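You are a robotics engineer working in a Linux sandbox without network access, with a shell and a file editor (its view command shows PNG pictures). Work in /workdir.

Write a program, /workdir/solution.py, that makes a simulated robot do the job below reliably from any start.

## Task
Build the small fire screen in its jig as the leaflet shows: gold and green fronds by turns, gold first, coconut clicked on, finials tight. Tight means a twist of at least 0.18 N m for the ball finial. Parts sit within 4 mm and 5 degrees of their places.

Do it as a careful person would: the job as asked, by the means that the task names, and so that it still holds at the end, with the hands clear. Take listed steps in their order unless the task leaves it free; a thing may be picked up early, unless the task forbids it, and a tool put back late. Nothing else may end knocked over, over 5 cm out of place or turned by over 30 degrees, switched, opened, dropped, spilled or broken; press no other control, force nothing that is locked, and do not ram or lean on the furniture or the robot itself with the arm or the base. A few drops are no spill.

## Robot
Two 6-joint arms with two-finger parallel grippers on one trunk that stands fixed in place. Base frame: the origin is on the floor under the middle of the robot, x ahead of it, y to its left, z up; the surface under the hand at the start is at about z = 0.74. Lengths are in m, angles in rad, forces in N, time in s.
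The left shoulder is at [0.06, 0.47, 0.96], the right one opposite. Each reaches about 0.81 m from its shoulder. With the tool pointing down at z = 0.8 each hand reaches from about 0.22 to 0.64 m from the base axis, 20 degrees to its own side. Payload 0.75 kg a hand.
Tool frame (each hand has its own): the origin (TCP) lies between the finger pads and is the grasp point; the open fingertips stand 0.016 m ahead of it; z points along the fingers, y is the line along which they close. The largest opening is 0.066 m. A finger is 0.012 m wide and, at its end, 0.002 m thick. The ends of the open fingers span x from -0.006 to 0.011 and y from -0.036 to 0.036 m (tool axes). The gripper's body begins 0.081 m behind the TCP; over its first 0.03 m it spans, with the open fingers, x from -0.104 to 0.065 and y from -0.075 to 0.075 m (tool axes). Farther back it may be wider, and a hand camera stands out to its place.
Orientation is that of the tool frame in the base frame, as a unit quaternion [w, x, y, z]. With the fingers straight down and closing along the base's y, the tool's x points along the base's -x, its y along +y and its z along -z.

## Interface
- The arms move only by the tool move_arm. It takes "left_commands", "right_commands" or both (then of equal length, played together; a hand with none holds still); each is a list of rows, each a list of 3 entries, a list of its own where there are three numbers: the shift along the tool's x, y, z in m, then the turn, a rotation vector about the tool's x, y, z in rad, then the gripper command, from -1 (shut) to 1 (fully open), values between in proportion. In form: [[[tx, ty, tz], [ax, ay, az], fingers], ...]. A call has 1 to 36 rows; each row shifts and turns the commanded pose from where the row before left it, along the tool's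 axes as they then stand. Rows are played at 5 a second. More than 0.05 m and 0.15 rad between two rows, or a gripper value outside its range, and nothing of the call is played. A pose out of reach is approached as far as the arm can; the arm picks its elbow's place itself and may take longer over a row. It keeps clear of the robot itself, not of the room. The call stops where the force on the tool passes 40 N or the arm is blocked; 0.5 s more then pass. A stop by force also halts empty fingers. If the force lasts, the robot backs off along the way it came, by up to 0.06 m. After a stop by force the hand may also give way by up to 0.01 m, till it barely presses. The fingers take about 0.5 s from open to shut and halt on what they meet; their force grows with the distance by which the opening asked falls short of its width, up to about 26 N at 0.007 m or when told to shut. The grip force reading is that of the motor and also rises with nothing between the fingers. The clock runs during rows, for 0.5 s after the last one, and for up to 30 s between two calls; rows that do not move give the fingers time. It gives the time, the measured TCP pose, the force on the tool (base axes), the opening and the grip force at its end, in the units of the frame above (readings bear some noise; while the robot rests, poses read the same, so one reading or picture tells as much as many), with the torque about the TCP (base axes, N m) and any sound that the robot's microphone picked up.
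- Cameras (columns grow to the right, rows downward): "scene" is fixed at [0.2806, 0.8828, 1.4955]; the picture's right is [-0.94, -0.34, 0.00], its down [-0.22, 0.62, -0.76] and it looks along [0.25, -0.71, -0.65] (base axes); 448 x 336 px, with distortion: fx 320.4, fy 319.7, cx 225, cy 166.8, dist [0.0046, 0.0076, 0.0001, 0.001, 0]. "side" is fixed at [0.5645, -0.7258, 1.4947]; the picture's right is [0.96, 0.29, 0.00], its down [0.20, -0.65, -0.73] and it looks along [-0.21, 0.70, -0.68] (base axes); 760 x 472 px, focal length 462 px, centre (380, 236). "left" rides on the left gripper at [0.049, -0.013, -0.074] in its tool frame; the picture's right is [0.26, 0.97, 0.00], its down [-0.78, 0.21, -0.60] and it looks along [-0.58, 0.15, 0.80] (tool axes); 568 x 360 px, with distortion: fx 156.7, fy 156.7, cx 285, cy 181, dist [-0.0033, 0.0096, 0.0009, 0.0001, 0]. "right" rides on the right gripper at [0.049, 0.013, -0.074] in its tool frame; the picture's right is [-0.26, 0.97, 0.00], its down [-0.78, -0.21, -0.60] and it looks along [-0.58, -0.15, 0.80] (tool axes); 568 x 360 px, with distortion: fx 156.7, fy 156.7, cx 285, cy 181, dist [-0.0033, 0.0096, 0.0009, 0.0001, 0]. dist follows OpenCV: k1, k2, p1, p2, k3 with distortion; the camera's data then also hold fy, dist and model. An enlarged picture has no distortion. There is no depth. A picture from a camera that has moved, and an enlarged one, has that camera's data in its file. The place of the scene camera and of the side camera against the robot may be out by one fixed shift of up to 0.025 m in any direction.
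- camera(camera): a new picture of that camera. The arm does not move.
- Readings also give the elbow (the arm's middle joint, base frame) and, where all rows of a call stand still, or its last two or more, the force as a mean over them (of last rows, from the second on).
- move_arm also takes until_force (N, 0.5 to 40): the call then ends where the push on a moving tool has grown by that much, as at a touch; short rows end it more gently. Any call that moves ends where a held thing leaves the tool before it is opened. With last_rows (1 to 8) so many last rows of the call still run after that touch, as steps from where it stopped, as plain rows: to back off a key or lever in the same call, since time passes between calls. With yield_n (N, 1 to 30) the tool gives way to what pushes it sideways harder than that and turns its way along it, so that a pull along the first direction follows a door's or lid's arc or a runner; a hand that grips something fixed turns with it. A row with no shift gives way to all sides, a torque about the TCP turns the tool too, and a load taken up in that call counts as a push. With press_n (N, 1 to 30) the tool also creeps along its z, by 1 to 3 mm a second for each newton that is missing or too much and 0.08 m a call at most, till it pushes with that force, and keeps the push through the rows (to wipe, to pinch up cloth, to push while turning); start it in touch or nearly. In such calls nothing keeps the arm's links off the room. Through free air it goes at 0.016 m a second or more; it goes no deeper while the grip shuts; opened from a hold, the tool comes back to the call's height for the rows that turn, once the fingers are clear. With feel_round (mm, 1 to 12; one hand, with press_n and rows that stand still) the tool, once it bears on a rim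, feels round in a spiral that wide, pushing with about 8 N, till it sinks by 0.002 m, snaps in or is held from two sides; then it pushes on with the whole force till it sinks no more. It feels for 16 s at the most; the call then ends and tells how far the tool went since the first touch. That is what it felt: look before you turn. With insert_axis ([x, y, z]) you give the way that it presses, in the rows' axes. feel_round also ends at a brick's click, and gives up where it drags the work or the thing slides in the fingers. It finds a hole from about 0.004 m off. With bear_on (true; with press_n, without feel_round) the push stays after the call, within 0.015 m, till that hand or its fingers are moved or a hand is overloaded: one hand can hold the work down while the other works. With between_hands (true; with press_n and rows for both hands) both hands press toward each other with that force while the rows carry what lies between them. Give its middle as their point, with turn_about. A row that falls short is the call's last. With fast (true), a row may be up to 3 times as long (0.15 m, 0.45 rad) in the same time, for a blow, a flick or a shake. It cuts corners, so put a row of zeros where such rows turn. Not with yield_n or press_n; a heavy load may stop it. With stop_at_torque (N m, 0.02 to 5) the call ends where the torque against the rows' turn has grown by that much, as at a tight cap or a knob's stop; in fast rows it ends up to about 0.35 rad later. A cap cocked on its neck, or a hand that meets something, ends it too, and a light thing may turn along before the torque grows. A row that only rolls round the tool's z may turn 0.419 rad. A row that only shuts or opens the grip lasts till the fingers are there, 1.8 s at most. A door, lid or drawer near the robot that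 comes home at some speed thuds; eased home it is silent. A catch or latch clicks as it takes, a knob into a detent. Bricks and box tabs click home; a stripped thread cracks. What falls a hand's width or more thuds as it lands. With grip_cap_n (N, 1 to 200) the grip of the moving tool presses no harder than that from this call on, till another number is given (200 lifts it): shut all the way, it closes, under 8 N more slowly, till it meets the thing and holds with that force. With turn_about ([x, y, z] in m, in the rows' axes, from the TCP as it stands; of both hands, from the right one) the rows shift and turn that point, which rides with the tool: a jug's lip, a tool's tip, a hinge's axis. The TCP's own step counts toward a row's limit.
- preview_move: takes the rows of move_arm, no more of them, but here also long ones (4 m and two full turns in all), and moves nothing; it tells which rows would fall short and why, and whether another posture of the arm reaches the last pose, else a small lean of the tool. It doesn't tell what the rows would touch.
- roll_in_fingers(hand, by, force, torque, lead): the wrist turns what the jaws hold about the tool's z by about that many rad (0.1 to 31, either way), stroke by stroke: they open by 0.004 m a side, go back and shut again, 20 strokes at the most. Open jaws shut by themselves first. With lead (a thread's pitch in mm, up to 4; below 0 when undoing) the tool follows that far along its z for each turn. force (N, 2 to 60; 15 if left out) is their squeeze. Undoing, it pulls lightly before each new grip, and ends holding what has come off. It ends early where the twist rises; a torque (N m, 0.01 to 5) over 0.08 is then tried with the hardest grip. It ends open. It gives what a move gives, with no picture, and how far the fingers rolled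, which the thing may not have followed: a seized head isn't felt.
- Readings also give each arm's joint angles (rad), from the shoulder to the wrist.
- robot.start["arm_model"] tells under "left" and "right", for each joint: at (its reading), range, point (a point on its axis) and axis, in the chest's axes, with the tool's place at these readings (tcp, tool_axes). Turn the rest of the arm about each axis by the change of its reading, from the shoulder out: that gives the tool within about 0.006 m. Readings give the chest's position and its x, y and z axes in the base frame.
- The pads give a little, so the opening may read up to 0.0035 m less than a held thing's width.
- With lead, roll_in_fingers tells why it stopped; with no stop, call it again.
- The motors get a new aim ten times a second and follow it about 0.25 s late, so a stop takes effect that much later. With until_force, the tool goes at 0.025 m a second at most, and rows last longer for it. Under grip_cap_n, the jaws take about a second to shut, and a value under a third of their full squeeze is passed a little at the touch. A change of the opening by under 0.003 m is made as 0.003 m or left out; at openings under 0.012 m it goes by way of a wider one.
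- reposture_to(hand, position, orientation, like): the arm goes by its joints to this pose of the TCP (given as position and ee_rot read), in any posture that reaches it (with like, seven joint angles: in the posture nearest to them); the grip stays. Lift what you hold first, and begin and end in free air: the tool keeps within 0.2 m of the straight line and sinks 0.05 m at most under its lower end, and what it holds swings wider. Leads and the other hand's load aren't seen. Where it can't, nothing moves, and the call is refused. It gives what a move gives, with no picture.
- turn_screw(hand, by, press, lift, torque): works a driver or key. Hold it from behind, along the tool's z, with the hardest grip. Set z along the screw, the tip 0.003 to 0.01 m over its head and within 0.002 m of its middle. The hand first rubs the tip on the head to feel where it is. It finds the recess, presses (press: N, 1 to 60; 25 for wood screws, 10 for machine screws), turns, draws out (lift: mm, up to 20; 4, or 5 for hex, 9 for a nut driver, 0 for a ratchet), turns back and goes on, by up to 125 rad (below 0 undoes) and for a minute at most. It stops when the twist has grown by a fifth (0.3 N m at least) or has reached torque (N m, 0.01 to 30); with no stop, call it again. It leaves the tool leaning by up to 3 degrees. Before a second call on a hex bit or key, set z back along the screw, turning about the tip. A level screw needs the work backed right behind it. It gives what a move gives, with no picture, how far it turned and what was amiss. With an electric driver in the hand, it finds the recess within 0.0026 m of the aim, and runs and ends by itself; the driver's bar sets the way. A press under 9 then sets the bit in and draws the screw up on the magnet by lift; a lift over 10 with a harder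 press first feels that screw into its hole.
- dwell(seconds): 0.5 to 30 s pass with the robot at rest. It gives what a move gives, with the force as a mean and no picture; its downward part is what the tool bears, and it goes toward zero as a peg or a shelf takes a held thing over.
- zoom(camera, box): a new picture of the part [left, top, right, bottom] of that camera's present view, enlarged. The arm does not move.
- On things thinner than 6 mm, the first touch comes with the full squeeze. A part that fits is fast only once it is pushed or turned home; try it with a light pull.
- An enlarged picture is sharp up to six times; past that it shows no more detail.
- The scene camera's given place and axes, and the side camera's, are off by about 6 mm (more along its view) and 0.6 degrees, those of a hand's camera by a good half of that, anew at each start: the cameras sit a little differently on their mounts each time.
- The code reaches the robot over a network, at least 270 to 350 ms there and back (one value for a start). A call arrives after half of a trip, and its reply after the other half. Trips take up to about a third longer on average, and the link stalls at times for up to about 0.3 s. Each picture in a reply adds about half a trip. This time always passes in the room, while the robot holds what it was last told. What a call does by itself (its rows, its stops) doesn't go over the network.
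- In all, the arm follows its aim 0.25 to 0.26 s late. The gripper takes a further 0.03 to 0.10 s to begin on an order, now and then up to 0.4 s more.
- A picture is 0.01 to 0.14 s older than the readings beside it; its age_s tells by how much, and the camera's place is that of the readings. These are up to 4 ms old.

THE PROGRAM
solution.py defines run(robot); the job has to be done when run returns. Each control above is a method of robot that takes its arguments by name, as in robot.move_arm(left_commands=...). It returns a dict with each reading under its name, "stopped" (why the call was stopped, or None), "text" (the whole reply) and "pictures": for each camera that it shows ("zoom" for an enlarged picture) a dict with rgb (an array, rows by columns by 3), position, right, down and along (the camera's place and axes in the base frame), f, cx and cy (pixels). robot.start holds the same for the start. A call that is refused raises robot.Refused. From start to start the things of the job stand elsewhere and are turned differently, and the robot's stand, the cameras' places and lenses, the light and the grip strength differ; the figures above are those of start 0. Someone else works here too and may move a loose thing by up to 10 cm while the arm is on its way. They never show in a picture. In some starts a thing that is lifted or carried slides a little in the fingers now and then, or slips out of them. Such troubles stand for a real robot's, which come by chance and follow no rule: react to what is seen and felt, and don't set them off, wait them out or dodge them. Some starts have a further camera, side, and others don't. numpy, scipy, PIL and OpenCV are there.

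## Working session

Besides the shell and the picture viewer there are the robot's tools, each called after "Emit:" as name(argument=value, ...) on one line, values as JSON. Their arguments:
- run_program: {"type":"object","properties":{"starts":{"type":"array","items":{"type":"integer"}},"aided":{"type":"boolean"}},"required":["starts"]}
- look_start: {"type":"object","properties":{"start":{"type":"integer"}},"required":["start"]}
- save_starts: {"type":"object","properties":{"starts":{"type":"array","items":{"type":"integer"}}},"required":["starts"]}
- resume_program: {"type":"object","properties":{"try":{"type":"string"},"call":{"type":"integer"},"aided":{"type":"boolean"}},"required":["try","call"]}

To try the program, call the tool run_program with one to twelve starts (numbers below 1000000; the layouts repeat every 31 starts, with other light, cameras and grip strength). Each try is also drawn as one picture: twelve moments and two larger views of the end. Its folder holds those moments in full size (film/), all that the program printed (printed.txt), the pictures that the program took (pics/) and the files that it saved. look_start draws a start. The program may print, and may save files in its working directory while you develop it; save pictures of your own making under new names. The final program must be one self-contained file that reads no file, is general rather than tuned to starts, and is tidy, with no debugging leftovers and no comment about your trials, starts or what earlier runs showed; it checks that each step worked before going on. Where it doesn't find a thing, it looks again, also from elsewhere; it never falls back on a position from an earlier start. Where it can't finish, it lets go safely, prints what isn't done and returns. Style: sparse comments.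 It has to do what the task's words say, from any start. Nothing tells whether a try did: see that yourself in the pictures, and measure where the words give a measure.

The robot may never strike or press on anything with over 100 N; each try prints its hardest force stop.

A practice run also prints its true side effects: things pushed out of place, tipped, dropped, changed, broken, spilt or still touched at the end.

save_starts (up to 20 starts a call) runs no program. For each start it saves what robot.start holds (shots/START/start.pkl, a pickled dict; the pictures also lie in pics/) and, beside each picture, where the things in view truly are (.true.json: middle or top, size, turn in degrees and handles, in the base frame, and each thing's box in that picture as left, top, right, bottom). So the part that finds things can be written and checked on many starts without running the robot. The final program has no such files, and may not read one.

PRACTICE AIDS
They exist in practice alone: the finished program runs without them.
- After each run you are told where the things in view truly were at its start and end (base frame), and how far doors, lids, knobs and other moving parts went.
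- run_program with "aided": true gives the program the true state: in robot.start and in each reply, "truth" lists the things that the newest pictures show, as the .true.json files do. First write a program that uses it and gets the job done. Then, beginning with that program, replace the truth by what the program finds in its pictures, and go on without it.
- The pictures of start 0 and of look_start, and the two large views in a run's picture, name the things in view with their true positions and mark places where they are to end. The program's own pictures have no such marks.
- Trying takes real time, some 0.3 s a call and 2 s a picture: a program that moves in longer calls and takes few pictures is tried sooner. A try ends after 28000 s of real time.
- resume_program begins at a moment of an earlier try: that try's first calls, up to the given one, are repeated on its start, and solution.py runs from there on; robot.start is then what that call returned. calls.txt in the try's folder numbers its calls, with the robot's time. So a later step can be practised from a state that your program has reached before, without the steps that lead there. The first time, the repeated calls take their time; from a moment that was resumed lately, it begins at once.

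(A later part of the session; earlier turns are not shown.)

```bash
cd /workdir && cat src/l_job.py src/k_fitting.py
```

```text
# ---------------------------------------------------------------- the job

ATTEMPTS = 18
ELBOW_ROOM = Shape([rod(OTHER, 170, 0, 300)])


class Job:
    def __init__(self, robot):
        self.scene = Scene()
        self.arms = [Arm(self.scene.belief, name, robot.start) for name in ('left', 'right')]
        stock(self.scene)
        self.seats, self.planner = leaflet(self.scene.jig), Planner(self.scene, self.arms)
        self.motion = Motion(robot, self.planner)
        self.sight, self.jig_clear = Sight(robot, self.scene, self.motion), False

    def holder(self, part):
        return next((arm for arm in self.arms if arm.held is part), None)

    def other(self, arm):
        return self.arms[1 - self.arms.index(arm)]

    def seat(self, name):
        return next(seat for seat in self.seats if seat.name == name)

    def loose(self, name=None):
        fitted = [seat.part for seat in self.seats]
        return [b for b in self.scene.bodies if isinstance(b, Part) and b not in fitted and name in (None, b.name)]

    def coming(self, seats):
        """The solids that will fill these seats."""
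        shapes = {b.name: b.shape for b in self.scene.bodies}
        return [(shapes[seat.name], seat.pose(), 0) for seat in seats if not seat.part]

    def require(self, part, *arguments):
        part.found = self.sight.check(part, *arguments)
        if not part.found:
            self.sight.doubted |= {part} - set(self.loose())
            raise Trouble(f'the {part.name} is not where it was expected')

    def reach_for(self, part, leg):
        arm, motion, G, planned = leg.arm, self.motion, leg.grip.pose, part.pose
        opening = self.planner.opening(part, planned @ G, leg.grip.width)
        motion.travel(arm, planned @ G @ shift(z=-BACK_OFF), leg.q_from[4], opening)
        self.require(part, (1.5, 1.5))
        T = part.pose @ G
        distance, angle = apart(planned @ G, T)
        if distance > 6 * MM or angle > 8 * DEG:
            raise Trouble(f'the {part.name} has moved')
        motion.glide(arm, [T @ shift(z=-0.75 * BACK_OFF), T @ shift(z=-3 * MM), T])
        if apart(arm.tool.pose, T)[0] > 6 * MM + 2 * self.planner.daring:
            self.back_out(part, leg, f'the hand is blocked at the {part.name}')
        motion.home_in(arm, lambda: T)
        if not leg.grip.firm:
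            motion.glide(arm, [shift(z=-6 * MM) @ T])  # till the fingertips touch what the part lies on

    def back_out(self, part, leg, reason):
        self.motion.glide(leg.arm, [leg.arm.tool.pose @ shift(z=-BACK_OFF)])
        part.shunned.append(leg.grip.pose)
        raise Trouble(reason)

    def take(self, part, leg, lifting):
        arm, motion, grip = leg.arm, self.motion, leg.grip
        other, host, place = self.other(arm), part.parent, part.local
        handed = other.held is part
        if not handed:
            motion.park(other)
        self.reach_for(part, leg)
        gentle = part.cocks and isinstance(host, Body) and lifting and grip.width > 0.02
        motion.set_fingers(arm, 0, 8 if gentle else FULL_GRIP)
        note('grip', part.name, round(arm.width * 1e3, 1), round(grip.width * 1e3, 1))  #dev
        least, most = (grip.width - 4.5 * MM, grip.width + 2.5 * MM) if grip.firm else (3 * MM, grip.width + 5 * MM)
        if not least < arm.width < most:
            motion.set_fingers(arm, opening_for(max(arm.width, grip.width)))
            self.back_out(part, leg, f'the fingers missed the {part.name}')
        part.attach(arm.tool, doubt(1, 1, grip.pose))
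        if handed:
            self.let_go(other, part)
        arm.held, arm.grip = part, grip
        if lifting and not handed:
            self.lift(part, leg, host, place)
        if gentle:
            motion.set_fingers(arm, 0)
        motion.park(other)

    def lift(self, part, leg, host, place):
        """Draws a part clear of its host, and puts it back if it does not come free."""
        arm, T, hosts = leg.arm, leg.arm.tool.pose, [host] * isinstance(host, Body)
        start = pose(rz(yaw_of(part.pose)), part.pose[:3, 3]) if hosts and part.cocks else part.pose
        part.last_rest = (host, place) if hosts else None
        for way in (leg.way_out, shift(z=6 * MM) @ leg.way_out[-1:]):
            poses = way @ start @ inv(part.local)
            self.motion.glide(arm, poses, 0.005 if hosts else 0.008, push=2 * len(hosts))
            if part.cocks and arm.tool.pose[2, 3] < poses[-1, 2, 3] - 3 * MM:
                self.sight.doubted.update(hosts)  # the hand sags under the weight of the rack
            part.found = self.sight.check(part, (3, 2), 2, hosts)
            if host in self.sight.doubted:
                break
            if not part.found:
                raise Trouble(f'the {part.name} is not seen in the fingers')
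            if gap(as_solids(hosts), apply(part.pose, part.shape.corners)[None], 0, 0.01)[0] > 3 * MM:
                return
        self.motion.glide(arm, [T], 0.005)
        part.put(host, place, doubt(1, 0.7))
        part.shunned.append(leg.grip.pose)
        self.let_go(arm, part)
        raise Trouble(f'the {part.name} sticks to the {host.name}')

    def let_go(self, arm, part):
        arm.held = None
        self.motion.set_fingers(arm, self.planner.opening(part, arm.tool.pose, arm.grip.width))
        self.motion.glide(arm, [arm.tool.pose @ shift(z=-BACK_OFF)])

    def lay_down(self, part, leg):
        arm, motion = leg.arm, self.motion
        motion.travel(arm, leg.way_in[-1] @ leg.target @ inv(part.local), leg.q_to[4])
        self.require(part, (1.5, 1))
        T = leg.target @ inv(part.local)
        motion.glide(arm, [shift(z=8 * MM) @ T, shift(z=-MM) @ T], 0.005)
        part.attach(self.scene.ground, doubt(4, 3, shift(*part.balance)))
        part.laying_cost += 3
        self.let_go(arm, part)
        self.require(part, (2, 2))

    def carry(self, part, seat, legs):
        begun = seat is not None and seat.bears(part)
        for leg in legs:
            if leg.arm.held is not part:
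                self.take(part, leg, not begun)
            if leg.kind == 'lay down':
                return self.lay_down(part, leg)
            if leg.kind == 'hand over':
                self.motion.travel(leg.arm, leg.target @ inv(part.local), leg.q_to[4])
            if leg.kind == 'fit':
                FITTINGS.get(seat.name, Fitting)(self, seat, leg).run(begun)
                seat.part = part

    def regain(self, part):
        """Looks for a part in the fingers or on its last host, then anywhere."""
        last = part.middle
        if part.parent is self.scene.ground and part.last_rest:
            part.put(*part.last_rest, doubt(1, 1))
        if self.holder(part) or isinstance(part.parent, Body):
            for arm in self.arms:
                with suppress(Trouble):
                    self.motion.park(arm)
            part.found = True
            part.found = part.known and self.sight.check(part, (3, 2), 3)
        if not part.found and self.holder(part):
            raise Trouble(f'the {part.name} is not seen in the fingers')
        if not part.found and part.parent in self.sight.doubted:
            raise Trouble(f'the {part.parent.name} has been shifted')
        if not part.found:
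            self.sight.hunt(part, [np.append(last[:2], TABLE_Z)] * bool(in_workspace(last)))

    def review(self):
        """Looks again at the racks and fitted parts that a picture has cast doubt on."""
        for body in [b for b in self.scene.bodies if b in self.sight.doubted]:
            seat = next((s for s in self.seats if s.part is body), None)
            self.motion.park(*self.arms)
            note('review', body.name)  #dev
            if isinstance(body, Part):
                body.found = self.sight.check(body, (2, 2), 3)
            else:
                self.sight.relocate(body)
            if seat and not (body.found and seat.fits(body.pose)):
                seat.part = None
        self.sight.doubted.clear()

    def dare_more(self):
        self.planner.daring = min(self.planner.daring + MM, 3 * MM)

    def set_aside(self, part, coming):
        legs = self.planner.aside(part, coming)
        if not legs:
            self.dare_more()
            raise Trouble(f'no grip moves the {part.name} aside')
        self.carry(part, None, legs)

    def clear_jig(self):
        """Lays the trunk aside if feet and rail would cover it."""
        seat, coming = self.seats[3], self.coming(self.seats[:3])
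        trunk = next(b for b in self.scene.bodies if b.name == seat.name)
        if not trunk.known:
            self.regain(trunk)
        clear = 0 if self.holder(trunk) else gap(coming, apply(trunk.pose, trunk.dots)[None], 0, 0.06)[0]
        self.jig_clear = clear > 0.05 or clear > 8 * MM and self.planner.legs(trunk, seat, coming)[0] < 14
        if not self.jig_clear:
            self.set_aside(trunk, coming)

    def unblock(self, part, seat):
        """Moves a loose neighbour that keeps the hands from a part."""
        def distance(other):
            return norm((other.middle - part.middle)[:2])
        near = [b for b in self.loose() if b is not part and b.known and b.laying_cost < np.inf and distance(b) < 0.17]
        near.sort(key=distance)
        for k, other in enumerate(near[:4]):
            if self.planner.legs(part, seat, going=near[:k + 1])[1]:
                self.planner.daring = 0.0
                return self.set_aside(other, [(ELBOW_ROOM, shift(*part.middle[:2], TABLE_Z), 0), *self.coming(self.seats)])

    def fill(self, seat):
        """Plans and carries out the way of the part that is easiest to bring to a seat."""
        parts = self.loose(seat.name)
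        for arm in self.arms:
            if arm.held and arm.held not in parts:
                self.set_aside(arm.held, self.coming(self.seats))
        parts = [b for b in parts if self.holder(b)] or [b for b in parts if seat.bears(b)] or parts
        for part in parts:
            if not part.known:
                self.regain(part)
        _, legs, part = min([(*self.planner.legs(part, seat), part) for part in parts], key=lambda plan: plan[0])
        if not legs and self.planner.daring > 1.5 * MM and not self.holder(part):
            self.unblock(part, seat)
        if not legs or legs[-1].kind == 'keep':
            self.dare_more()
        if not legs:
            raise Trouble(f'no grip brings the {seat.name} to its place')
        self.carry(part, seat, legs)

    def next_seat(self):
        return next((seat for seat in self.seats if not seat.part), None)

    def step(self, seat):
        if self.sight.doubted:
            self.review()
        elif not self.jig_clear:
            self.clear_jig()
        else:
            if seat.name == 'plain rail' and panel_lean(self) > 6 * MM:
                rock_panel(self, 1, 2 * MM)
            self.fill(seat)
            if not self.next_seat():
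                self.motion.park(*self.arms)
                self.sight.inspect([s.part for s in self.seats])
                self.review()

    def build(self):
        self.sight.survey()
        checkpoint('survey')  #dev
        self.assemble()

    def assemble(self):
        attempts = Counter()
        while seat := self.next_seat():
            stage = seat, self.jig_clear
            attempts[stage] += 1
            if attempts[stage] == 1:
                self.planner.daring = 0.0
            try:
                self.step(seat)
            except Trouble as trouble:
                note('TROUBLE', trouble)  #dev
                print(trouble)
                attempts[stage] += trouble.setback
            checkpoint(seat.name if seat.part else '')  #dev
            if attempts[stage] >= ATTEMPTS and not seat.part:
                raise Trouble(f'giving up on the {seat.name}')

    def put_away(self, arm):
        """Lays down what a hand holds; if no good spot is found, it is lowered till it touches."""
        part = arm.held
        part.laying_cost, part.found = 0, True
        with suppress(Trouble):
            self.set_aside(part, [])
        if arm.held:
            height = apply(part.pose, part.shape.corners)[:, 2].min() - TABLE_Z
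            with suppress(Trouble):
                self.motion.glide(arm, [shift(z=-height) @ arm.tool.pose], 0.005, until_force=12)
            part.attach(self.scene.ground, 0)
            self.let_go(arm, part)

    def wind_up(self):
        for arm in self.arms:
            with suppress(Trouble):
                if arm.held:
                    self.put_away(arm)
            with suppress(Trouble):
                self.motion.park(arm)
        missing = [seat.name for seat in self.seats if not seat.part]
        print('Not done: ' + ', '.join(missing) if missing else 'The fire screen is built.')


def run(robot):
    job = Job(robot)
    try:
        job.build()
    except Trouble as trouble:
        print(trouble)
    job.wind_up()
# ---------------------------------------------------------------- fitting

HOVER = 3 * MM
SNUG, TIGHT, STOP = 0.09, 0.15, 0.15  # N m beyond the twist of a free thread
LEANS = np.arange(-4, 13.1, 0.25) * DEG


class Fitting:
    """Slides the part that an arm holds into its seat."""

    def __init__(self, job, seat, leg):
        self.job, self.motion, self.seat, self.arm, self.part = job, job.motion, seat, leg.arm, leg.arm.held
        self.hosts, self.bend = [host.part for host in seat.hosts], np.sign(leg.q_to[4])
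        self.spin = pose(rz(yaw_of(inv(seat.pose()) @ leg.target)))

    @property
    def height(self):
        return self.seat.misfit(self.part.pose)[0]

    def tool_for(self, M):
        """The tool pose that gives the part this pose, leaning no more than reach and an overloaded shoulder demand."""
        arm, height = self.arm, self.seat.misfit(M)[0]
        lead = self.part.lead(arm.grip, -4.5 * DEG * np.clip((self.seat.depth - height) / 0.012, 0, 1))
        T = pose(ry(-LEANS) @ M[:3, :3], M[:3, 3]) @ self.spin @ lead @ inv(self.part.local)
        q = arm.solve(T, self.bend)
        reserve = 1.5 * DEG * arm.overloaded(q[LEANS == 0]) * np.clip(height / self.seat.depth, 0, 1)
        rise = arm.overloaded(arm.q) * np.maximum(arm.q[1] - q[:, 1], 0)
        k = np.argmin(np.abs(LEANS - reserve) + 3 * rise + 3 * np.maximum(0.02 - leeway(q), 0))
        if LEANS[k]: note('    lean', round(LEANS[k] / DEG, 2), arm.overloaded(q[k]), q[k])  #dev
        return T[k]

    def tool_at(self, height):
        return self.tool_for(self.seat.pose(height))

    def look(self, slack, count=2, around=()):
        self.job.require(self.part, slack, count, self.hosts, around)

    def seated(self, within=None):
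        note('  misfit', np.array(self.seat.misfit(self.part.pose)) / (MM, MM, DEG), miss(self.part.pose, self.seat.pose() @ self.spin))  #dev
        return self.seat.fits(self.part.pose, within)

    def engaged(self):
        """Whether the part would stay on its host if let go."""
        return self.seated(self.seat.depth - 9 * MM)
< truncated lines 334-368 >
... @ seat.pose()), self.bend)
        for stretch in [moves[2:-1], moves[:2]] if len(moves) > 1 else [moves[:0]]:
            self.look((1.5, 1), 3, [seat.pose() @ self.spin])
            if len(stretch):
                self.motion.glide(self.arm, [self.tool_for(move @ seat.pose()) for move in stretch[::-1]])
                self.arm.settle(0.35)

    def hover(self):
        arm, seat = self.arm, self.seat
        self.motion.glide(arm, [self.tool_at(seat.depth + k * HOVER) for k in (2, 1)])
        arm.settle(0.5)
        self.look((0.5, 0.3), 2, [seat.pose(seat.depth - 0.01) @ self.spin])
        self.motion.home_in(arm, lambda: self.tool_at(seat.depth + HOVER), self.part.local[:3, 3])

    def shake(self, force):
        keyed, M = len(self.seat.spins) == len(self.hosts) == 1, self.seat.pose(self.height - MM)
        shakes = [pose(rz(3 * DEG * np.sin(1.5 * a) * keyed), 1.5 * MM * rz(a) @ EX) for a in np.linspace(0, 4 * np.pi, 13)]
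        self.motion.glide(self.arm, M @ np.array(shakes + [np.eye(4)]) @ inv(M) @ self.tool_for(M), 0.005, push=-force)

    def lower(self, level, slack):
        """Lowers the part to this height, shaking it where it stalls; true if it is then seen within slack of it."""
        arm, depth, stalls = self.arm, self.seat.depth, 0
        for _ in range(14):
            before = self.height
            sunk = max(depth - before, 0)
            if stalls:
                self.shake(2 + 3 * stalls)
            else:
                T = self.tool_at(max(depth - 1.5 * sunk - 5 * MM, level))
                self.motion.glide(arm, [T], 0.005, push=-3 * (sunk > 2 * MM and level < 0.01))
            note('  level', stalls, round(self.height * 1e3, 1))  #dev
            stalls = stalls + 1 if before - self.height < min(3 * MM, 0.5 * (before - level)) else 0
            if self.height < level + MM + 2 * MM * stalls or stalls > 1:
                self.motion.glide(arm, [self.tool_at(self.height)])
                self.look((1.5, 1))
                if self.seated(level + slack + 0.7 * MM * stalls):
                    return True
                if stalls > 2 or self.height < level:
                    break
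        return False

    def enter(self):
        return self.lower(0, (1.5 + 2 * self.part.cocks) * MM)

    def release(self):
        self.part.attach(self.hosts[0], doubt(1, 0.7))
        self.arm.held, self.part.sunk, self.part.wobble = None, self.seat.depth, doubt(2 if self.part.cocks else 0.3, 0.15)

    def finish(self):
        self.release()
        self.job.let_go(self.arm, self.part)
        self.look((1 + 2 * self.part.cocks, 0.7))
        if not self.seated():
            raise Trouble(f'the {self.part.name} does not sit in its place')


class Clicking(Fitting):
    """Presses the coconut on, no harder than it takes to snap."""

    def __init__(self, job, seat, leg):
        super().__init__(job, seat, leg)
        self.hosts += [s.part for s in job.seats if 'frond' in s.name][-3:]

    def engaged(self):
        return 'snap' in self.motion.heard or 'click' in self.motion.heard

    def partway(self):
        return False

    def arrive(self):
        self.motion.heard = ''
        super().arrive()

    def enter(self):
        if not self.engaged() and self.lower(2 * MM, 1.5 * MM):
            for force in (10, 14, 18, 22, 26):
                if not self.engaged():
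                    self.motion.glide(self.arm, [self.tool_at(self.height - 0.5 * MM)] * 2, push=-force)
            self.motion.glide(self.arm, [self.tool_at(self.height)])
        return self.engaged()

    def release(self):
        super().release()
        self.part.put(self.hosts[0], self.seat.offset, doubt(0.5, 0.5))


class Standing(Fitting):
    """Stands the panel against the near wall of its channel, where it leans least."""
    bias = -3.5 * MM

    def tool_at(self, height):
        return self.tool_for(shift(np.interp(height, (0.006, 0.016), (self.bias, 0))) @ self.seat.pose(height))

    def enter(self):
        lean = tilt_of(self.tool_at(0) @ self.part.local)
        return self.lower(np.interp(lean / DEG, (4, 8, 13), (0, 0.007, 0.0095)), 1.5 * MM)

    def finish(self):
        """Guides the panel upright between loose fingers, as the arm may only have reached by leaning it."""
        arm, motion, seat = self.arm, self.motion, self.seat
        T = shift(self.bias / 2) @ pose(rz(yaw_of(seat.pose())), seat.pose()[:3, 3]) @ self.spin @ inv(self.part.local)
        T = np.array([turn_about(-2 * lean * EY, apply(T, 6 * MM * EZ)) @ T for lean in LEANS])
        k = np.argmin(np.abs(LEANS) + 3 * np.maximum(0.03 - leeway(arm.solve(T)), 0))
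        if abs(self.part.pose[1, 3] - seat.pose()[1, 3]) > 2 * MM:
            self.shake(-2)
        self.release()
        motion.glide(arm, [arm.tool.pose])
        motion.set_fingers(arm, 8 * MM + 0.028 * abs(LEANS[k]))
        motion.home_in(arm, lambda: T[k])
        self.part.put(self.hosts[0], seat.offset, 0)
        self.job.let_go(arm, self.part)
        panel_lean(self.job)
        if not self.seated():
            raise Trouble('the panel does not sit in its channel')


def panel_lean(job):
    """Measures how far the panel's top edge lies behind the line between the uprights."""
    panel, top = job.seat('panel').part or job.loose('panel')[0], job.seat('plain rail')
    panel.put(panel.parent, pose(rz(np.pi / 2), panel.local[:3, 3] * (0, 1, 1)), doubt((1, 0.2, 0), (2, 0.3, 1)))
    starts = [turn_about(a * DEG * EY, panel.local[:3, 3]) for a in (0, 1.5, -1.5, 3.2, -3.2)]
    job.require(panel, (0.1, 0.3), 3, [host.part for host in top.hosts], (), starts)
    lean = apply(inv(top.pose()) @ panel.pose, 0.2 * EZ)[0]
    note('  panel lean', round(lean * 1e3, 1), 'abs', round(panel.pose[0, 2] * 200, 1), 'rail', round(panel.parent.pose[0, 2] * 200, 1), 'base', (panel.local[:3, 3] * 1e3).round(1))  #dev
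    return lean


def rock_panel(job, side, beyond):
    """With a fingertip on the near (-1) or far (1) face of the tipped panel, takes its top edge somewhat beyond upright."""
    motion, panel, options = job.motion, job.seat('panel').part, [(np.inf, None, None)]
    base = pose(rz(yaw_of(panel.parent.pose)), job.seat('panel').pose()[:3, 3])
    ways = itertools.product(np.linspace(-0.12, 0.12, 9), (0.16, 0.19), range(-40, 41, 20), range(0, 91, 6), (0, 90, -90))
    T = np.array([aim((0, y, z), *angles) for y, z, *angles in ways])
    girth = np.abs(T[:, 0, :2]) @ (6 * MM, 2 * MM) + 2.4 * MM
    start, end = (base @ pose(p=np.outer(side * (girth + x), EX)) @ T @ at(-3.5, 0, -15.5) for x in (0.028, -beyond))
    sweeps = np.stack([start @ shift(z=-BACK_OFF), start, end], 1)
    for arm in job.arms:
        free = leeway(arm.solve(sweeps, 1)).min(1)
        cost = 3 * np.abs(T[:, 0, 2] - (side < 0)) + 3 * np.exp(-free / 0.12) + 0.5 * job.planner.rng.random(len(T))
        best = np.argsort(cost)[:300]
        clear = [hand_gap(solids, poses, np.zeros(len(best)), 0.012)
                 for solids, poses in ((job.planner.solids(panel), sweeps[best]), (as_solids([panel]), sweeps[best, :2]))]
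        cost = np.where((free[best] > 0.06) & (not arm.held), cost[best] + crowding(0.5 * np.minimum(*clear) - MM), np.inf)
        options.append((cost.min(), arm, sweeps[best[cost.argmin()]]))
    cost, arm, sweep = min(options, key=lambda option: option[0])
    note('rock', side, cost, arm and (arm.name, sweep[-1][:3, 2].round(2).tolist(), (apply(inv(base) @ sweep[-1], 0.0155 * EZ) * 1e3).round()))  #dev
    if arm:
        motion.park(job.other(arm))
        motion.travel(arm, sweep[0], 1, 0)
        motion.home_in(arm, lambda: sweep[1])
        motion.glide(arm, sweep[[2, 2, 2]], 0.003)
        motion.glide(arm, sweep[1::-1], 0.006)


class Capping(Fitting):
    """Lowers the top rail, swerving with the uprights so that its channel catches the leaning panel."""

    def __init__(self, job, seat, leg):
        super().__init__(job, seat, leg)
        self.hosts.append(job.seat('panel').part)

    def partway(self):
        return self.engaged()

    def tool_at(self, height):
        edge = inv(self.seat.pose()) @ self.hosts[-1].pose @ at(z=200, R=rz(-np.pi / 2))
        share = np.interp(height, (0.002, 0.008, 0.016, 0.019), (0, 1, 1, 0))
        swerve = 1.25 * share * edge[0, 3]  # the panel rocks along a little
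        roll = np.clip((np.clip(swerve, -3.5 * MM, 3.5 * MM) - swerve) / 0.014, -9 * DEG, 9 * DEG)
        aside = pose(rz(share * yaw_of(edge)), np.clip(swerve + 0.014 * roll, -6.5 * MM, 6.5 * MM) * EX)
        return self.tool_for(self.seat.pose(height) @ aside @ turn_about(roll * EY, 3 * MM * EZ))

    def enter(self):
        if self.height > 0.021 and not self.lower(0.019, 3 * MM):
            return False
        if abs(panel_lean(self.job)) > 5 * MM or self.height > 8 * MM:
            self.motion.glide(self.arm, [self.tool_at(0.016)], 0.003, push=3 * (self.height < 0.013))
            self.look((1.5, 1))
            self.motion.home_in(self.arm, lambda: self.tool_at(0.014), self.part.local[:3, 3])
        return self.lower(0.008, 2 * MM) and self.lower(0, 1.5 * MM)

    def finish(self):
        """A rail that has come to rest on the panel's edge drops home once the panel is pushed under its channel."""
        self.release()
        self.job.let_go(self.arm, self.part)
        for push in range(4):
            if push:
                rock_panel(self.job, -1, 2.5 * MM * push)
            self.job.require(self.part, (3, 1.5), 2, self.hosts[:2], (), [np.eye(4), shift(z=-self.height)])
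            lean = panel_lean(self.job)
            if self.height < 7 * MM or lean > -2 * MM:
                break
        if not self.seated() or abs(lean) > 5 * MM:
            raise Trouble('the top rail does not sit on the panel')
        self.part.attach(self.job.scene.jig, 0)


class Screwing(Fitting):
    """Sets a finial on its thread and turns it stroke by stroke, the hand circling about the upright's axis."""
    opening, press = 0.05, 4

    def arc(self, T):
        """The turns about the seat's axis that the hand can make from this pose, in clockwise order."""
        arm, M, angles = self.arm, self.seat.pose(), np.arange(120, -121, -6) * DEG
        poses = M @ pose(rz(angles)) @ inv(M) @ T
        q, solids = arm.solve(poses, self.bend), self.job.planner.solids(self.part)
        clear = hand_gap(solids, poses[:, None], np.full(len(q), self.opening), 0.01)
        clear = np.minimum(clear, gap(solids, *arm_balls(*arm.links(q)[:2]), 0.01))
        free = leeway(arm.solve(np.array([poses, shift(z=0.02) @ poses, poses @ shift(z=-BACK_OFF)]), self.bend)).min(0)
        good = (free > 0.05) & (q[:, 2] > 0.62) & (clear > 4 * MM) & (np.abs(np.gradient(q, axis=0)).max(1) < 0.4) | (angles == 0)
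        stretch = np.cumsum(~good)
        return angles[good & (stretch == stretch[angles == 0])]

    def circle(self, angles, height):
        return self.seat.pose(height) @ pose(rz(angles)) @ self.grasp

    def hover(self):
        self.grasp = self.spin @ inv(self.part.local)
        angles = self.arc(self.circle(0, 0))
        self.motion.glide(self.arm, self.circle(angles[angles >= 0][::-1], self.seat.depth + 3 * HOVER))
        self.spin = pose(rz(angles[0])) @ self.spin
        super().hover()

    def enter(self):
        for force in (3, 6):
            if self.height > self.seat.depth:
                self.motion.glide(self.arm, [self.tool_at(self.seat.depth - 4 * MM)], 0.005)
                self.shake(force)
                self.look((1.5, 1))
        return self.seated(self.seat.depth + MM)

    def stroke(self, angles, **options):
        """Turns the finial through these angles and goes back with open fingers; gives the twist, or None after a stop."""
        arm, motion = self.arm, self.motion
        if not arm.held:
            motion.home_in(arm, lambda: self.circle(angles[0], self.height))
            motion.set_fingers(arm, 0)
        try:
            reply = motion.glide(arm, self.circle(angles, self.height), push=-self.press, **options)
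            note('stroke', len(angles) * 6 - 6, options, round(arm.width * 1e3, 1), reply[arm.name + '_gripper_force'], reply[arm.name + '_wrist_torque'][2], bool(reply['stopped']), self.press)  #dev
            if self.press > Screwing.press and not reply['stopped']:
                motion.glide(arm, [arm.tool.pose])
        finally:
            if arm.held:
                self.release()
            motion.set_fingers(arm, self.opening)
        arm.settle(bool(reply['stopped']))
        poses = self.circle(self.angles, self.height)
        motion.glide(arm, poses[norm(rotvec(inv(poses) @ arm.tool.pose)).argmin()::-1])
        arm.settle(0.35)
        return None if reply['stopped'] else reply[arm.name + '_wrist_torque'][2]

    def look_at_thread(self):
        """A finial that has caught its thread is in line with the upright, which rocks along with it."""
        upright, M = self.hosts[0], self.part.local
        self.part.put(upright, pose(rz(yaw_of(M)), M[2, 3] * EZ), doubt(0, (0, 0, 1.5)))
        upright.loosen(doubt((0.6, 0.6, 0), 0))
        self.look((0.5, 0.4))

    def tighten(self):
        """Long strokes run the finial down. A stop makes the wrist spring back, so short strokes without one end the work."""
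        idle, hard, short, before = [0.09], [], 0, np.inf
        self.stroke(self.angles[self.angles <= 0], stop_at_torque=STOP)
        for k in range(int(45 * np.pi / max(np.ptp(self.angles), 1))):
            if k % 6 == 0:
                self.look_at_thread()
                if not self.seated(self.seat.depth + 2 * MM):
                    break
                if before - self.height < 0.55 * MM * min(np.ptp(self.angles), 1.4) and not hard:
                    self.press = min(self.press + 7, 15)  # so that the upright no longer turns along
                before = self.height
            long = self.angles[:14] if self.height < 2.5 * MM else self.angles
            twist = self.stroke(self.angles[:7]) if short else self.stroke(long, stop_at_torque=STOP)
            excess = np.inf if twist is None else twist - np.median(idle)
            if excess < SNUG:
                idle, short = idle + [twist], max(short - 1, 0)
                continue
            if short and twist and self.height < 4.5 * MM:
                hard, self.press = hard + [excess], Screwing.press
            if np.sum(np.greater(hard, TIGHT)) > 2 or len(hard) > 8:
                return True
            short = 2
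        return False

    def finish(self):
        self.grasp = self.spin @ inv(self.part.local)
        self.angles = self.arc(self.circle(0, 0))
        tight = self.tighten()
        with suppress(Trouble):
            self.job.let_go(self.arm, self.part)
        self.look_at_thread()
        if not (tight and self.seated(4.5 * MM)):
            raise Trouble('the finial is not screwed down tight')


FITTINGS = {'coconut': Clicking, 'panel': Standing, 'plain rail': Capping, 'finial': Screwing}
```

```bash
cd /workdir && cat src/g_plan.py | head -c 29500
```

```text
# ---------------------------------------------------------------- planning

BACK_OFF = 45 * MM
PIVOT_TORQUE = np.array([0.3, 0.08, 0.3])  # N m that the pads bear about the tool's axes
ROOM = Shape(room_shape())
TABLE_EDGE = -0.28  # from the middle of the jig
FINGER_COVER = Cover(FINGERS[0], lambda X: 3.5 * MM - 0.08 * X[:, 2])
PALM_COVER = Cover(PALM, lambda X: 9 * MM + 0.1 * np.maximum(-0.11 - X[:, 2], 0))
PAD_POINTS = np.array([(2.5 + 0.07 * z + s * (10 - 0.27 * z), 0.092 * (15.5 - z), z)
                       for z in (15, 11, 6, 0, -7, -15, -25, -36, -48) for s in np.linspace(-1, 1, 5)]) * MM
HAND_HULL = np.concatenate([PALM.corners[ConvexHull(PALM.corners).vertices], FINGERS[0].corners[FINGERS[0].corners[:, 2] > 0]])


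class Trouble(Exception):
    """A move could not be planned or did not work out."""
    setback = 0


class Lost(Trouble):
    """A part is nowhere to be seen."""
    setback = 7


def opening_for(width):
    return np.maximum(width + 11 * MM, 17 * MM)


def hand_balls(opening):
    """Balls round hands of these openings, in the tool's frame."""
    finger = FINGER_COVER.centres + np.multiply.outer(opening, EY / 2)[..., None, :]
    palm = np.broadcast_to(PALM_COVER.centres, finger.shape[:-2] + PALM_COVER.centres.shape)
    return np.concatenate([finger, finger * (1, -1, 1), palm], -2), np.concatenate([FINGER_COVER.radii] * 2 + [PALM_COVER.radii])


def arm_balls(upper, fore):
    line = np.linspace(0.04, FOREARM, 7)[:, None] * EZ
    return np.concatenate([apply(upper, line[3:]), apply(fore, line)], -2), np.full(11, 0.05)


def gap(solids, X, radii, limit):
    """Least clearance, up to limit, of each set of balls along the first axis."""
    flat, radii = X.reshape(-1, 3), np.broadcast_to(radii, X.shape[:-1]).ravel()
    least, pad = radii + limit, radii.max() + limit
    low, high = flat.min(0) - pad, flat.max(0) + pad
    for shape, M, _ in solids:
        middle, half = apply(M, shape.middle), np.abs(M[:3, :3]) @ shape.half
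        if (middle - half < high).all() and (middle + half > low).all():
            i = np.flatnonzero((flat[:, 2] - least < middle[2] + half[2]) & (np.abs(flat[:, 1] - middle[1]) < half[1] + least))
            least[i] = shape.distance(apply(inv(M), flat[i]), least[i])
    return (least - radii).reshape(len(X), -1).min(1)


def hand_gap(solids, T, opening, limit):
    """Least clearance of each open hand over its row of poses, by surface points and corners where its balls come close."""
    clear, spread = np.full(len(T), limit), pose(p=np.outer(opening, EY / 2))[:, None]
    corners = KDTree(np.concatenate([apply(M, shape.corners) for shape, M, _ in solids]), balanced_tree=False)
    for cover, M in ((PALM_COVER, T), (FINGER_COVER, T @ spread), (FINGER_COVER, T @ np.diag([1, -1, 1, 1]) @ spread)):
        X = apply(M, cover.centres)
        coarse = gap(solids, X.reshape(-1, 1, 3), np.resize(cover.radii, (X.size // 3, 1)), limit).reshape(X.shape[:-1])
        hopeful = (clear > -3 * MM) & (coarse.min((1, 2)) > -0.013)
        i, j, k = np.nonzero((coarse < 0.6 * limit) & hopeful[:, None, None])
        if len(i):
            nearest = apply(inv(M)[i, j], corners.data[corners.query(X[i, j, k], [1])[1]])
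            coarse[i, j, k] = np.minimum(gap(solids, apply(M[i, j], cover.members[k]), cover.grain, limit),
                                         gap([(cover.shape, np.eye(4), 0)], nearest, cover.grain, limit))
        clear = np.minimum(clear, coarse.min((1, 2)))
    return clear


def above_table(poses, G):
    """For each grasp and each pose of its part, whether the hand stays off the table."""
    return reduce(np.logical_and, ((G[:, :3] @ (*X, 1)) @ poses[:, 2, :3].T > TABLE_Z - poses[:, 2, 3] for X in HAND_HULL))


def strain(weight, lever, T):
    """How hard a weight at this lever, given in the tool's frame, twists the pads; 1 is all that they bear."""
    return np.sum((weight * cross(lever, T[..., 2, :3]) / PIVOT_TORQUE) ** 2, -1)


def crowding(clearance):
    return np.where(clearance > 0, 4 * np.exp(-clearance / (2 * MM)), np.inf)


def elbowing(givers, takers):
    """A rough cost of how close the two hands come, for each pair of grips."""
    balls = [[(apply(grips.pose, z * EZ[None])[:, 0], girth) for z, girth in ((0.005, 0.007), (-0.04, 0.024), (-0.09, 0.04))]
             for grips in (givers, takers)]
    room = reduce(np.minimum, (cdist(X, Y) / (r + s) for (X, r), (Y, s) in itertools.product(*balls)))
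    cost = 6 / np.maximum(room, 1) ** 3 + 12 * np.exp(-cdist(givers.point, takers.point) / 0.02)
    return np.where((room > 1) & (givers.arm[:, None] != takers.arm), cost, np.inf)


def soft_least(costs):
    return -np.logaddexp.reduce(-costs, axis=1)


def hands_apart(width, takers, widths):
    """Cost of hands at these poses in the frame of another, which holds something of this width and then backs off."""
    giver = [(shape, shift(y=side * opening / 2, z=-back * BACK_OFF), 0) for shape, side in zip(FINGERS + [PALM], (1, -1, 0))
             for opening, back in ((width, 0), (opening_for(width), 0), (opening_for(width), 0.7))]
    T = np.stack([takers @ shift(z=-k * BACK_OFF) for k in (0, 0.4, 1)], 1)
    return crowding((hand_gap(giver, T, opening_for(widths), 0.016) - 3 * MM) / 2)


class Station:
    """What it costs each grip to take or leave a part at each of some poses; clearances are checked on demand."""

    def __init__(self, planner, part, grips, poses, way, solids):
        self.planner, self.part, self.grips, self.poses, self.way, self.solids = planner, part, grips, poses, way, solids
        shape = len(grips), len(poses)
        self.cost, self.q, self.checked = np.full(shape, np.inf), np.zeros(shape + (6,)), np.zeros(shape, bool)
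        wrists = np.swapaxes(apply(poses, grips.pose[:, :3, 3] - HAND * grips.pose[:, :3, 2]), 0, 1)
        above, mark = above_table(poses, grips.pose), np.zeros(shape)
        for k, arm in enumerate(planner.arms):
            entries = np.argwhere((grips.arm == k)[:, None] & (norm(wrists - arm.shoulder) < 0.61) & above)
            for g, i in np.array_split(entries.T, len(entries) // 4000 + 1, axis=1):
                T = poses[i] @ grips.pose[g]
                mark[g, i] = np.sum(T * np.sqrt(np.arange(2, 18)).reshape(4, 4), (1, 2)) + k
                self.rate_postures(arm, T, g, i)
        self.twin = np.unique(mark.round(8), return_inverse=True)[1].reshape(shape)

    def rate_postures(self, arm, T, g, i):
        weight, lever = self.part.weight, ((self.part.balance - self.grips.point[g])[:, None] @ self.grips.pose[g, :3, :3])[:, 0]
        for bend in (1, -1):
            q = arm.solve(T, bend)
            j = np.flatnonzero(leeway(q) > 0.04)
            others = arm.solve(self.sweep(T[j])[:, 3:], bend)
            free = np.minimum(leeway(q[j]), leeway(others).min(1))
            swing = np.abs(np.diff(np.insert(others, 1, q[j], 1), axis=1)).max((1, 2))
            cost = 3 * np.exp(-free / 0.12) + swing ** 2 + 0.05 * np.abs(q[j][:, [3, 5]]).sum(1) + (bend < 0)
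            cost += 3 * strain(weight, lever[j], T[j]) + 6 * np.maximum(q[j, 2] - 2.5, 0)
            cost += 3 * np.clip(shoulder_load(q[j], weight, lever[j]) - LIFT_LIMIT + 0.4, 0, 0.8)
            better = (free > 0.04) & (swing < 1.3) & (cost < self.cost[g[j], i[j]])
            j = j[better]
            self.cost[g[j], i[j]], self.q[g[j], i[j]] = cost[better], q[j]

    def sweep(self, T):
        """Tool poses: at the part, three on the way back from it, then along the part's way."""
        backs = [T @ shift(z=-k * BACK_OFF) for k in (0, 0.25, 0.6, 1)]
        return np.stack(backs + [step @ T for step in self.way], 1)

    def check(self, g, i):
        """Adds the cost of tight clearances, also to entries with the same tool pose; true if the first had it already."""
        done, new = self.checked[g[0], i[0]], ~self.checked[g, i] & np.isfinite(self.cost[g, i])
        if new.any():
            twins, first = np.unique(self.twin[g[new], i[new]], return_index=True)
            g, i = g[new][first], i[new][first]
            grips, extra = self.grips[g], np.zeros(self.twin.max() + 1)
            clear = hand_gap(self.solids, self.sweep(self.poses[i] @ grips.pose), grips.width + 7 * MM, 0.011)
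            for k, arm in enumerate(self.planner.arms):
                j = grips.arm == k
                if j.any():
                    clear[j] = np.minimum(clear[j], gap(self.solids, *arm_balls(*arm.links(self.q[g[j], i[j]])[:2]), 0.012))
            itself, pads = [(self.part.shape, np.eye(4), 0)], PAD_POINTS + np.outer(grips.width, EY / 2)[:, None]
            own = hand_gap(itself, self.sweep(grips.pose)[:, :4], opening_for(grips.width), 0.004)
            berth = self.part.cocks * np.clip(0.2 * (-2 * MM - PAD_POINTS[:, 2]), 0, 4 * MM)
            pinch = gap(itself, apply(grips.pose, np.concatenate([pads, pads * (1, -1, 1)], 1)), np.tile(berth, 2), 0.001)
            extra[twins] = crowding(0.7 * (clear + self.planner.daring))
            extra[twins] += np.where(grips.taken, 0, np.where(pinch > -0.7 * MM, crowding(own) - 0.5, np.inf))
            self.cost += extra[self.twin]
            self.checked |= extra[self.twin] > 0
        return done

    def guarded(self, surcharge):
        return self.cost + surcharge * ~self.checked

    def best(self, g):
        return g, self.cost[g].argmin(-1)

    def variety(self, count, bias=0):
        """Some good grips that differ from each other."""
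        bias = bias + self.grips.cost + 1.5 * np.log(self.planner.rng.random(len(self.grips)))
        for _ in range(25):
            total = bias + self.cost.min(1)
            g, i = self.best(np.argsort(total)[:min(count, np.isfinite(total).sum())])
            new = ~self.checked[g, i]
            if not new.any():
                break
            self.check(g[new], i[new])
        return g[self.checked[g, i] & np.isfinite(self.cost[g, i])]


class Leg:
    """One grip on a part, from where it is taken to where it is left."""

    def __init__(self, kind, source, g, goal, h, i):
        self.kind, self.grip, self.arm = kind, goal.grips[h], goal.planner.arms[goal.grips.arm[h]]
        self.q_from, self.way_out = source.q[g], source.way
        self.q_to, self.target, self.way_in = goal.q[h, i], goal.poses[i], goal.way


def upward(height):
    return pose(p=np.outer(np.linspace(0, height, int(height / 0.03) + 2)[1:], EZ))


class Planner:
    def __init__(self, scene, arms):
        self.scene, self.arms, self.rng, self.daring = scene, arms, scene.rng, 0.0

    def solids(self, *left_out):
        return as_solids([b for b in self.scene.known() if b not in left_out]) + [(ROOM, np.eye(4), 0)]

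    def grips(self, part):
        """The part's grasps for either arm; for a held part, the first is the grip that it is in."""
        tables = [Rows(**vars(part.grasps), arm=np.full(len(part.grasps), k), taken=np.zeros(len(part.grasps), bool))
                  for k in range(2)]
        grips = Rows.join([tables[0][:1]] + tables)
        for k, arm in enumerate(self.arms):
            if arm.held is part:
                grips.pose[0], grips.width[0], grips.arm[0], grips.taken[0] = inv(part.local), arm.grip.width, k, True
                grips.point[0] = apply(inv(arm.grip.pose @ part.local), arm.grip.point)
                grips.cost[0], grips.firm[0] = 0, arm.grip.firm
        for G in part.shunned:
            D = inv(G) @ grips.pose[1:]
            grips.cost[1:] += 3 * np.exp(-norm(rotvec(D)) / 0.4 - norm(D[:, :3, 3]) / 0.02)
        return grips

    def opening(self, part, T, width):
        """As wide an opening as there is room for round a part."""
        openings, poses = np.linspace(opening_for(width), width + 7 * MM, 3), [T @ shift(z=-k * BACK_OFF) for k in (0, 0.3)]
        clear = hand_gap(self.solids(part), np.array([poses] * 3), openings, 0.009)
        return openings[np.argmax(np.minimum(clear, (openings - width) / 2) + 0.1 * openings)]

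    def way_out(self, part, solids):
        """Shifts that lift a part clear; one that lies under something is first drawn sideways."""
        if part.parent is not self.scene.ground:
            return upward(part.sunk + 12 * MM)
        X = apply(part.pose, part.shape.surface(300)[0])
        sideways = [0 * EZ] + [rz(a) @ EX * d for d in (0.015, 0.03, 0.05, 0.08) for a in np.arange(12) * np.pi / 6]
        ways = np.array([[*np.linspace(h * EZ, h * EZ + s, 5), *np.linspace(h * EZ + s, 0.07 * EZ + s, 7)[1:]]
                         for s in sideways for h in (0.004, 0.012, 0.024)])
        if gap(solids, X + ways[0][:, None], 0, 0.004).min() > 2 * MM:
            return upward(0.03)
        clear = gap(solids, X[::2] + ways.reshape(-1, 1, 3), 0, 0.004).reshape(len(ways), -1)
        return pose(p=ways[np.argmin(np.sum((0.004 - clear) ** 2, 1) + 3e-4 * norm(ways[:, -1, :2]))][::2])

    def unhindered(self, part, spots, coming):
        """Resting poses at those spots where the table, the jig or a rack has room."""
        jig, M = self.scene.jig, part.resting_poses(self.rng, len(spots))
        M[:, :2, 3] = spots - M[:, :2, :3] @ part.shape.middle
        M = M[part.rests_well(M)]
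        X = apply(M, part.dots)
        local, floor = apply(inv(jig.pose), X), np.full(len(M), TABLE_Z)
        inside = ((local[..., 0] > TABLE_EDGE + 0.02) & (np.abs(local[..., 1]) < 0.6)).all(1)
        for board in self.scene.known():
            if board is jig or 'rack' in board.name:
                local, low, high = apply(inv(board.pose), X)[..., :2], board.shape.low[0], board.shape.high[0]
                floor[((local > low[:2] + 5 * MM) & (local < high[:2] - 5 * MM)).all((1, 2))] += high[2]
        M[:, 2, 3] = floor - (M[:, 2, :3] @ part.shape.corners.T).min(1)
        X = apply(M, part.dots)
        raised = np.concatenate([X[..., :2], np.maximum(X[..., 2:], floor[:, None, None] + 0.018)], -1)
        clear = np.minimum(gap(self.solids(part), raised, 0, 0.02), gap(coming, X, 0.04, 0.02))
        return M[inside & (clear > 0.015)]

    def free_poses(self, part, coming, count=300):
        """Resting poses clear of what is there and what is coming; where they are scarce, more are sought next to them."""
        rng = self.rng
        spots = self.scene.jig.pose[:2, 3] + rng.triangular((-0.3, -0.6), (-0.2, -0.1), (0.15, 0.6), (5000, 2))
        M = self.unhindered(part, spots, coming)
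        if 0 < len(M) < count:
            spots = rng.normal(rng.choice(apply(M, part.shape.middle[None])[:, 0, :2], 5000), 0.012)
            M = np.concatenate([M, self.unhindered(part, spots, coming)])
        return M[:count]

    def meeting_poses(self, part, count=500):
        """Poses in the free air between the arms and over the table; a part that is already held there comes first."""
        edge = self.scene.jig.pose[0, 3] + TABLE_EDGE
        middle = self.rng.uniform((edge + 0.07 * (part.weight < 3), -0.15, 0.92), (edge + 0.2, 0.2, 1.16), (count, 3))
        poses = pose(Rotation.random(count, self.rng).as_matrix(), middle) @ pose(p=-part.balance)
        if norm(middle - part.middle).min() < 0.06 and any(arm.held is part for arm in self.arms):
            poses[0] = part.pose
        return poses[gap(self.solids(part), apply(poses, part.cover.centres), part.cover.radii, 0.03) > 0.025]

    def relay(self, kind, source, goal, poses):
        """The cheapest two legs by way of one of the poses: handed over there, or laid down and taken anew."""
        grips, handed = source.grips, kind == 'hand over'
        bar = np.where(above_table(poses[:60], grips.pose).any(1), 0, np.inf)
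        a = source.variety(50, bar)
        taking = (grips.cost + source.cost.min(1))[a]
        worse = np.minimum(taking - taking.min(initial=np.inf), 24) / 3
        b = goal.variety(100, soft_least(elbowing(grips, grips[a]) + worse) if handed else bar)
        if min(len(a), len(b)) == 0:
            return np.inf, []
        middle = Station(self, source.part, grips[np.concatenate([a, b])], poses, upward(0.025), goal.solids)
        pair = taking[:, None] + (grips.cost + goal.cost.min(1))[b]
        between, doubtful = inv(grips.pose[a])[:, None] @ grips.pose[b], np.full(pair.shape, handed)
        if handed:
            middle.cost[:, 1:] += 3 * np.allclose(poses[0], source.part.pose)
            pair += elbowing(grips[a], grips[b])
        for k in range(30):
            cost = middle.guarded(0.03 * k * k).astype(np.float32)
            total = np.float32(pair + 0.03 * k * k * doubtful)[..., None] + cost[:len(a), None] + cost[len(a):]
            total = total.reshape(-1, len(poses))
            best, i = np.argsort(total.min(1))[:25], np.argsort(total.min(0))[:25]
            best, i = np.append(best, total[:, i].argmin(0)), np.append(total[best].argmin(1), i)
            g, h = np.unravel_index(best, pair.shape)
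            if np.isinf(total[best[0], i[0]]):
                break
            settled = middle.check(g, i) & middle.check(h + len(a), i) & ~doubtful[g[0], h[0]]
            for width in set(grips.width[a[g[doubtful[g, h]]]]):
                j = doubtful[g, h] & (grips.width[a[g]] == width)
                pair[g[j], h[j]] += hands_apart(width, between[g[j], h[j]], grips.width[b[h[j]]])
            doubtful[g, h] = False
            if settled:
                first = Leg(kind, source, source.best(a[g[0]]), middle, g[0], i[0])
                second = Leg('fit', middle, (h[0] + len(a), i[0]), goal, *goal.best(b[h[0]]))
                if not handed or self.arms_apart(first, second):
                    return total[best[0], i[0]] + (4 if handed else source.part.laying_cost), [first, second]
                middle.cost[:, i[0]] += 1
        return np.inf, []

    def detour(self, source, goal, spots):
        """A first step where two legs do not suffice: the part is laid down in the open or passed to the other hand."""
        part, grips = source.part, source.grips
        cost, legs = self.relay('lay down', source, source, spots) if np.isfinite(part.laying_cost) else (np.inf, [])
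        if not legs:
            anywhere = Station(self, part, grips, self.meeting_poses(part, 20), upward(0.01), source.solids)
            ends = goal.variety(30)
            anywhere.cost += soft_least(elbowing(grips, grips[ends]) + (grips.cost + goal.cost.min(1))[ends])[:, None]
            anywhere.cost[~grips.firm] = np.inf
            cost, legs = self.relay('hand over', source, anywhere, self.meeting_poses(part))
        for leg in legs[1:]:
            leg.kind = 'keep'
        return cost + 15, legs

    def arms_apart(self, first, second):
        giver, taker = first.arm.links(first.q_to), second.arm.links(second.q_from)
        return all(gap([(LINK, one[1], 0), (PALM, one[2], 0)], *arm_balls(other[0][None], other[1][None]), 0.05) > 0.04
                   for one, other in ((giver, taker), (taker, giver)))

    def source(self, part, solids, lifting=True):
        grips = self.grips(part)
        held = grips.taken[0]
        way = self.way_out(part, solids) if lifting and not held else upward(4 * MM)
        source = Station(self, part, grips, part.pose[None], way, solids)
        if held:
            source.cost[:, 0], source.checked[:] = np.where(grips.taken, 0, np.inf), True
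        elif part.cocks and lifting and isinstance(part.parent, Body):
            # Lifted by its blade, a frond tends to lock on its post, above all with the fingers across the blade.
            across = np.sum(unit(grips.point) * grips.pose[:, :3, 2], 1) > -0.93
            source.cost[:, 0] += (norm(grips.point[:, :2]) > 0.015) * np.where(across | bool(part.shunned), 100, 20)
            source.cost[~grips.firm] = np.inf
        return source

    def aside(self, part, coming):
        """The legs of laying a part down away from the coming solids."""
        source = self.source(part, self.solids(part))
        legs = self.detour(source, source, self.free_poses(part, coming))[1]
        note('aside', part.name, [describe(leg) for leg in legs[:1]], [leg.target[:3, 3] for leg in legs[:1]])  #dev
        return legs

    def legs(self, part, seat, coming=(), going=()):
        """Cost and legs of bringing a part to a seat, once the coming solids are there and the going parts are not."""
        targets, way = seat.resumed(part, self.daring) if seat.bears(part) else (seat.targets(), seat.way(self.daring))
        source = self.source(part, [*self.solids(part, *going), *coming], not seat.bears(part))
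        grips, plans = source.grips, [(np.inf, [])]
        goal = Station(self, part, grips, targets, way, source.solids)
        goal.cost += np.where(grips.firm[:, None], tilt_of(inv(targets[0]) @ targets) / DEG, np.inf)
        goal.cost += 5 * (part.weight > 3) * np.exp(-leeway(goal.q) / 0.25)
        long_way_round = np.abs((goal.q - source.q)[..., 3::2].sum(-1)) > 3.3
        goal.cost += long_way_round * (part.weight * norm(part.balance - grips.point)[:, None] / PIVOT_TORQUE[1]) ** 2
        for k in range(40):
            taking, leaving = source.guarded(0.01 * k * k), goal.guarded(0.01 * k * k)
            total = grips.cost + taking[:, 0] + leaving.min(1)
            g = np.argsort(total)[:min(50 + 5 * k, np.isfinite(total).sum())]
            if len(g) == 0:
                break
            i = leaving[g].argmin(1)
            if source.check(*source.best(g)) & goal.check(g, i):
                plans.append((total[g[0]], [Leg('fit', source, source.best(g[0]), goal, g[0], i[0])]))
                break
        if plans[-1][0] > (60 if part.weight > 3 else 9) and not seat.bears(part):
            spots = self.free_poses(part, coming)
            plans.append(self.relay('hand over', source, goal, self.meeting_poses(part)))
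            if min(cost for cost, _ in plans) > part.laying_cost + 4 < np.inf:
                plans.append(self.relay('lay down', source, goal, spots))
            if min(cost for cost, _ in plans) > 80 and np.isfinite(goal.cost).any():
                plans.append(self.detour(source, goal, spots))
        note('plan', part.name, np.array([c for c, _ in plans[1:]]), [describe(leg) for leg in min(plans, key=lambda plan: plan[0])[1]])  #dev
        return min(plans, key=lambda plan: plan[0])

    def route(self, arm, goal, opening):
        """Corners of a clear path in joint space; the wrist straightens only in free air, as a move of its own."""
        other, held = self.arms[1 - self.arms.index(arm)], arm.held
        solids = self.solids(held) + as_solids(other.solids)
        X, radii = hand_balls(opening)
        carried = len(X)
        if held:
            X, radii = np.concatenate([X, apply(held.local, held.cover.centres)]), np.concatenate([radii, held.cover.radii])

        def twist(q):
            if not held:
                return np.zeros(len(q))
            return strain(held.weight, held.local[:3, :3] @ (held.balance - arm.grip.point), arm.links(q)[2])

        def clearance(q):
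            upper, fore, tool = arm.links(q)
            Y, (limbs, thickness) = apply(tool, X), arm_balls(upper, fore)
            clear = gap(solids, np.concatenate([Y, limbs], 1), np.concatenate([radii, thickness]), 0.02)
            own = np.concatenate([apply(inv(upper), Y), apply(inv(fore), Y[:, carried:])], 1)
            return np.minimum(clear, gap([(LINK, np.eye(4), 0)], own, 0, 0.02))

        def sweep(a, b):
            return norm(apply(arm.links(a)[2], X[::6]) - apply(arm.links(b)[2], X[::6])).max(-1)

        def passable(q):
            wanted = np.min([c - 1.5 * MM + 0.08 * sweep(q, end) for c, end in zip(tight, ends)], 0)
            return (clearance(q) > np.minimum(wanted, 0.016)) & (twist(q) < max(twist(ends).max(), 0.4) + count / 60)

        def open_edge(a, b):
            line = np.linspace(a, b, 5)
            line = np.linspace(a, b, int(4 * sweep(line[1:], line[:-1]).max() / 0.015) + 4)[1:-1]
            return passable(line[1::5]).all() and passable(line).all()

        ends = np.array([arm.q, goal])
        tight, rng, count = clearance(ends), self.rng, 24
        if arm.q[4] * goal[4] > 0 and open_edge(*ends):
            return list(ends)
        for count in (24, 60, 120):
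            side = rng.integers(2, size=count)
            moves = rng.uniform((-0.7, -0.5, 0), (0.3, 0.5, 1), (count, 3)) * rng.uniform(0.03, 0.3, (count, 1))
            side[:8], moves[:8] = [0, 1] * 4, np.outer(np.repeat([0.03, 0.07, 0.13, 0.22], 2), EZ)
            share = np.where(np.arange(count) < 0.7 * count, side, rng.random(count))
            along = np.array([blend(*arm.links(ends)[2], t) for t in share])
            raised = arm.solve(pose(p=moves) @ along, np.sign(ends[side, 4]))
            mix = rng.random((count, 1)) + 0.25 * rng.normal(size=(count, 6))
            between = mix * ends[0] + (1 - mix) * ends[1] + rng.normal(size=(count, 6)) * count / 200
            between[:, 1:3] += rng.uniform((-0.9, 0), (-0.1, 0.6), (count, 2))
            flips = between[:count // 3 * (arm.q[4] * goal[4] < 0)] * (1, 1, 1, 1, 0, 1)
            nodes = np.concatenate([raised, between] + [flips + (0, 0, 0, 0, bend, 0) for bend in (0.25, -0.25)])
            nodes = np.concatenate([ends, nodes[(leeway(nodes) > 0.03) & passable(nodes)]])
            change = np.abs(nodes[:, None] - nodes)
            length = norm(change * (2, 2, 2, 1, 1, 0.7)) + 0.2
            length[(np.outer(nodes[:, 4], nodes[:, 4]) < 0) & (np.delete(change, 4, -1).max(-1) > 0)] = np.inf
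            length += 50 * (arm.overloaded(nodes) & (nodes[:, 1, None] < nodes[:, 1]))
            cleared = set()
            for _ in range(3 * count):
                distance, before = dijkstra(length, indices=1, return_predecessors=True)
                if np.isinf(distance[0]):
                    break
                path = [0]
                while path[-1] != 1:
                    path.append(before[path[-1]])
                for i, j in zip(path, path[1:]):
                    if (i, j) not in cleared and not open_edge(nodes[i], nodes[j]):
                        length[i, j] = length[j, i] = np.inf
                        length[[i, j]] += 0.15
                        break
                    cleared.add((i, j))
                else:
                    return list(nodes[path])
        raise Trouble(f'no clear path for the {arm.name} arm')
```

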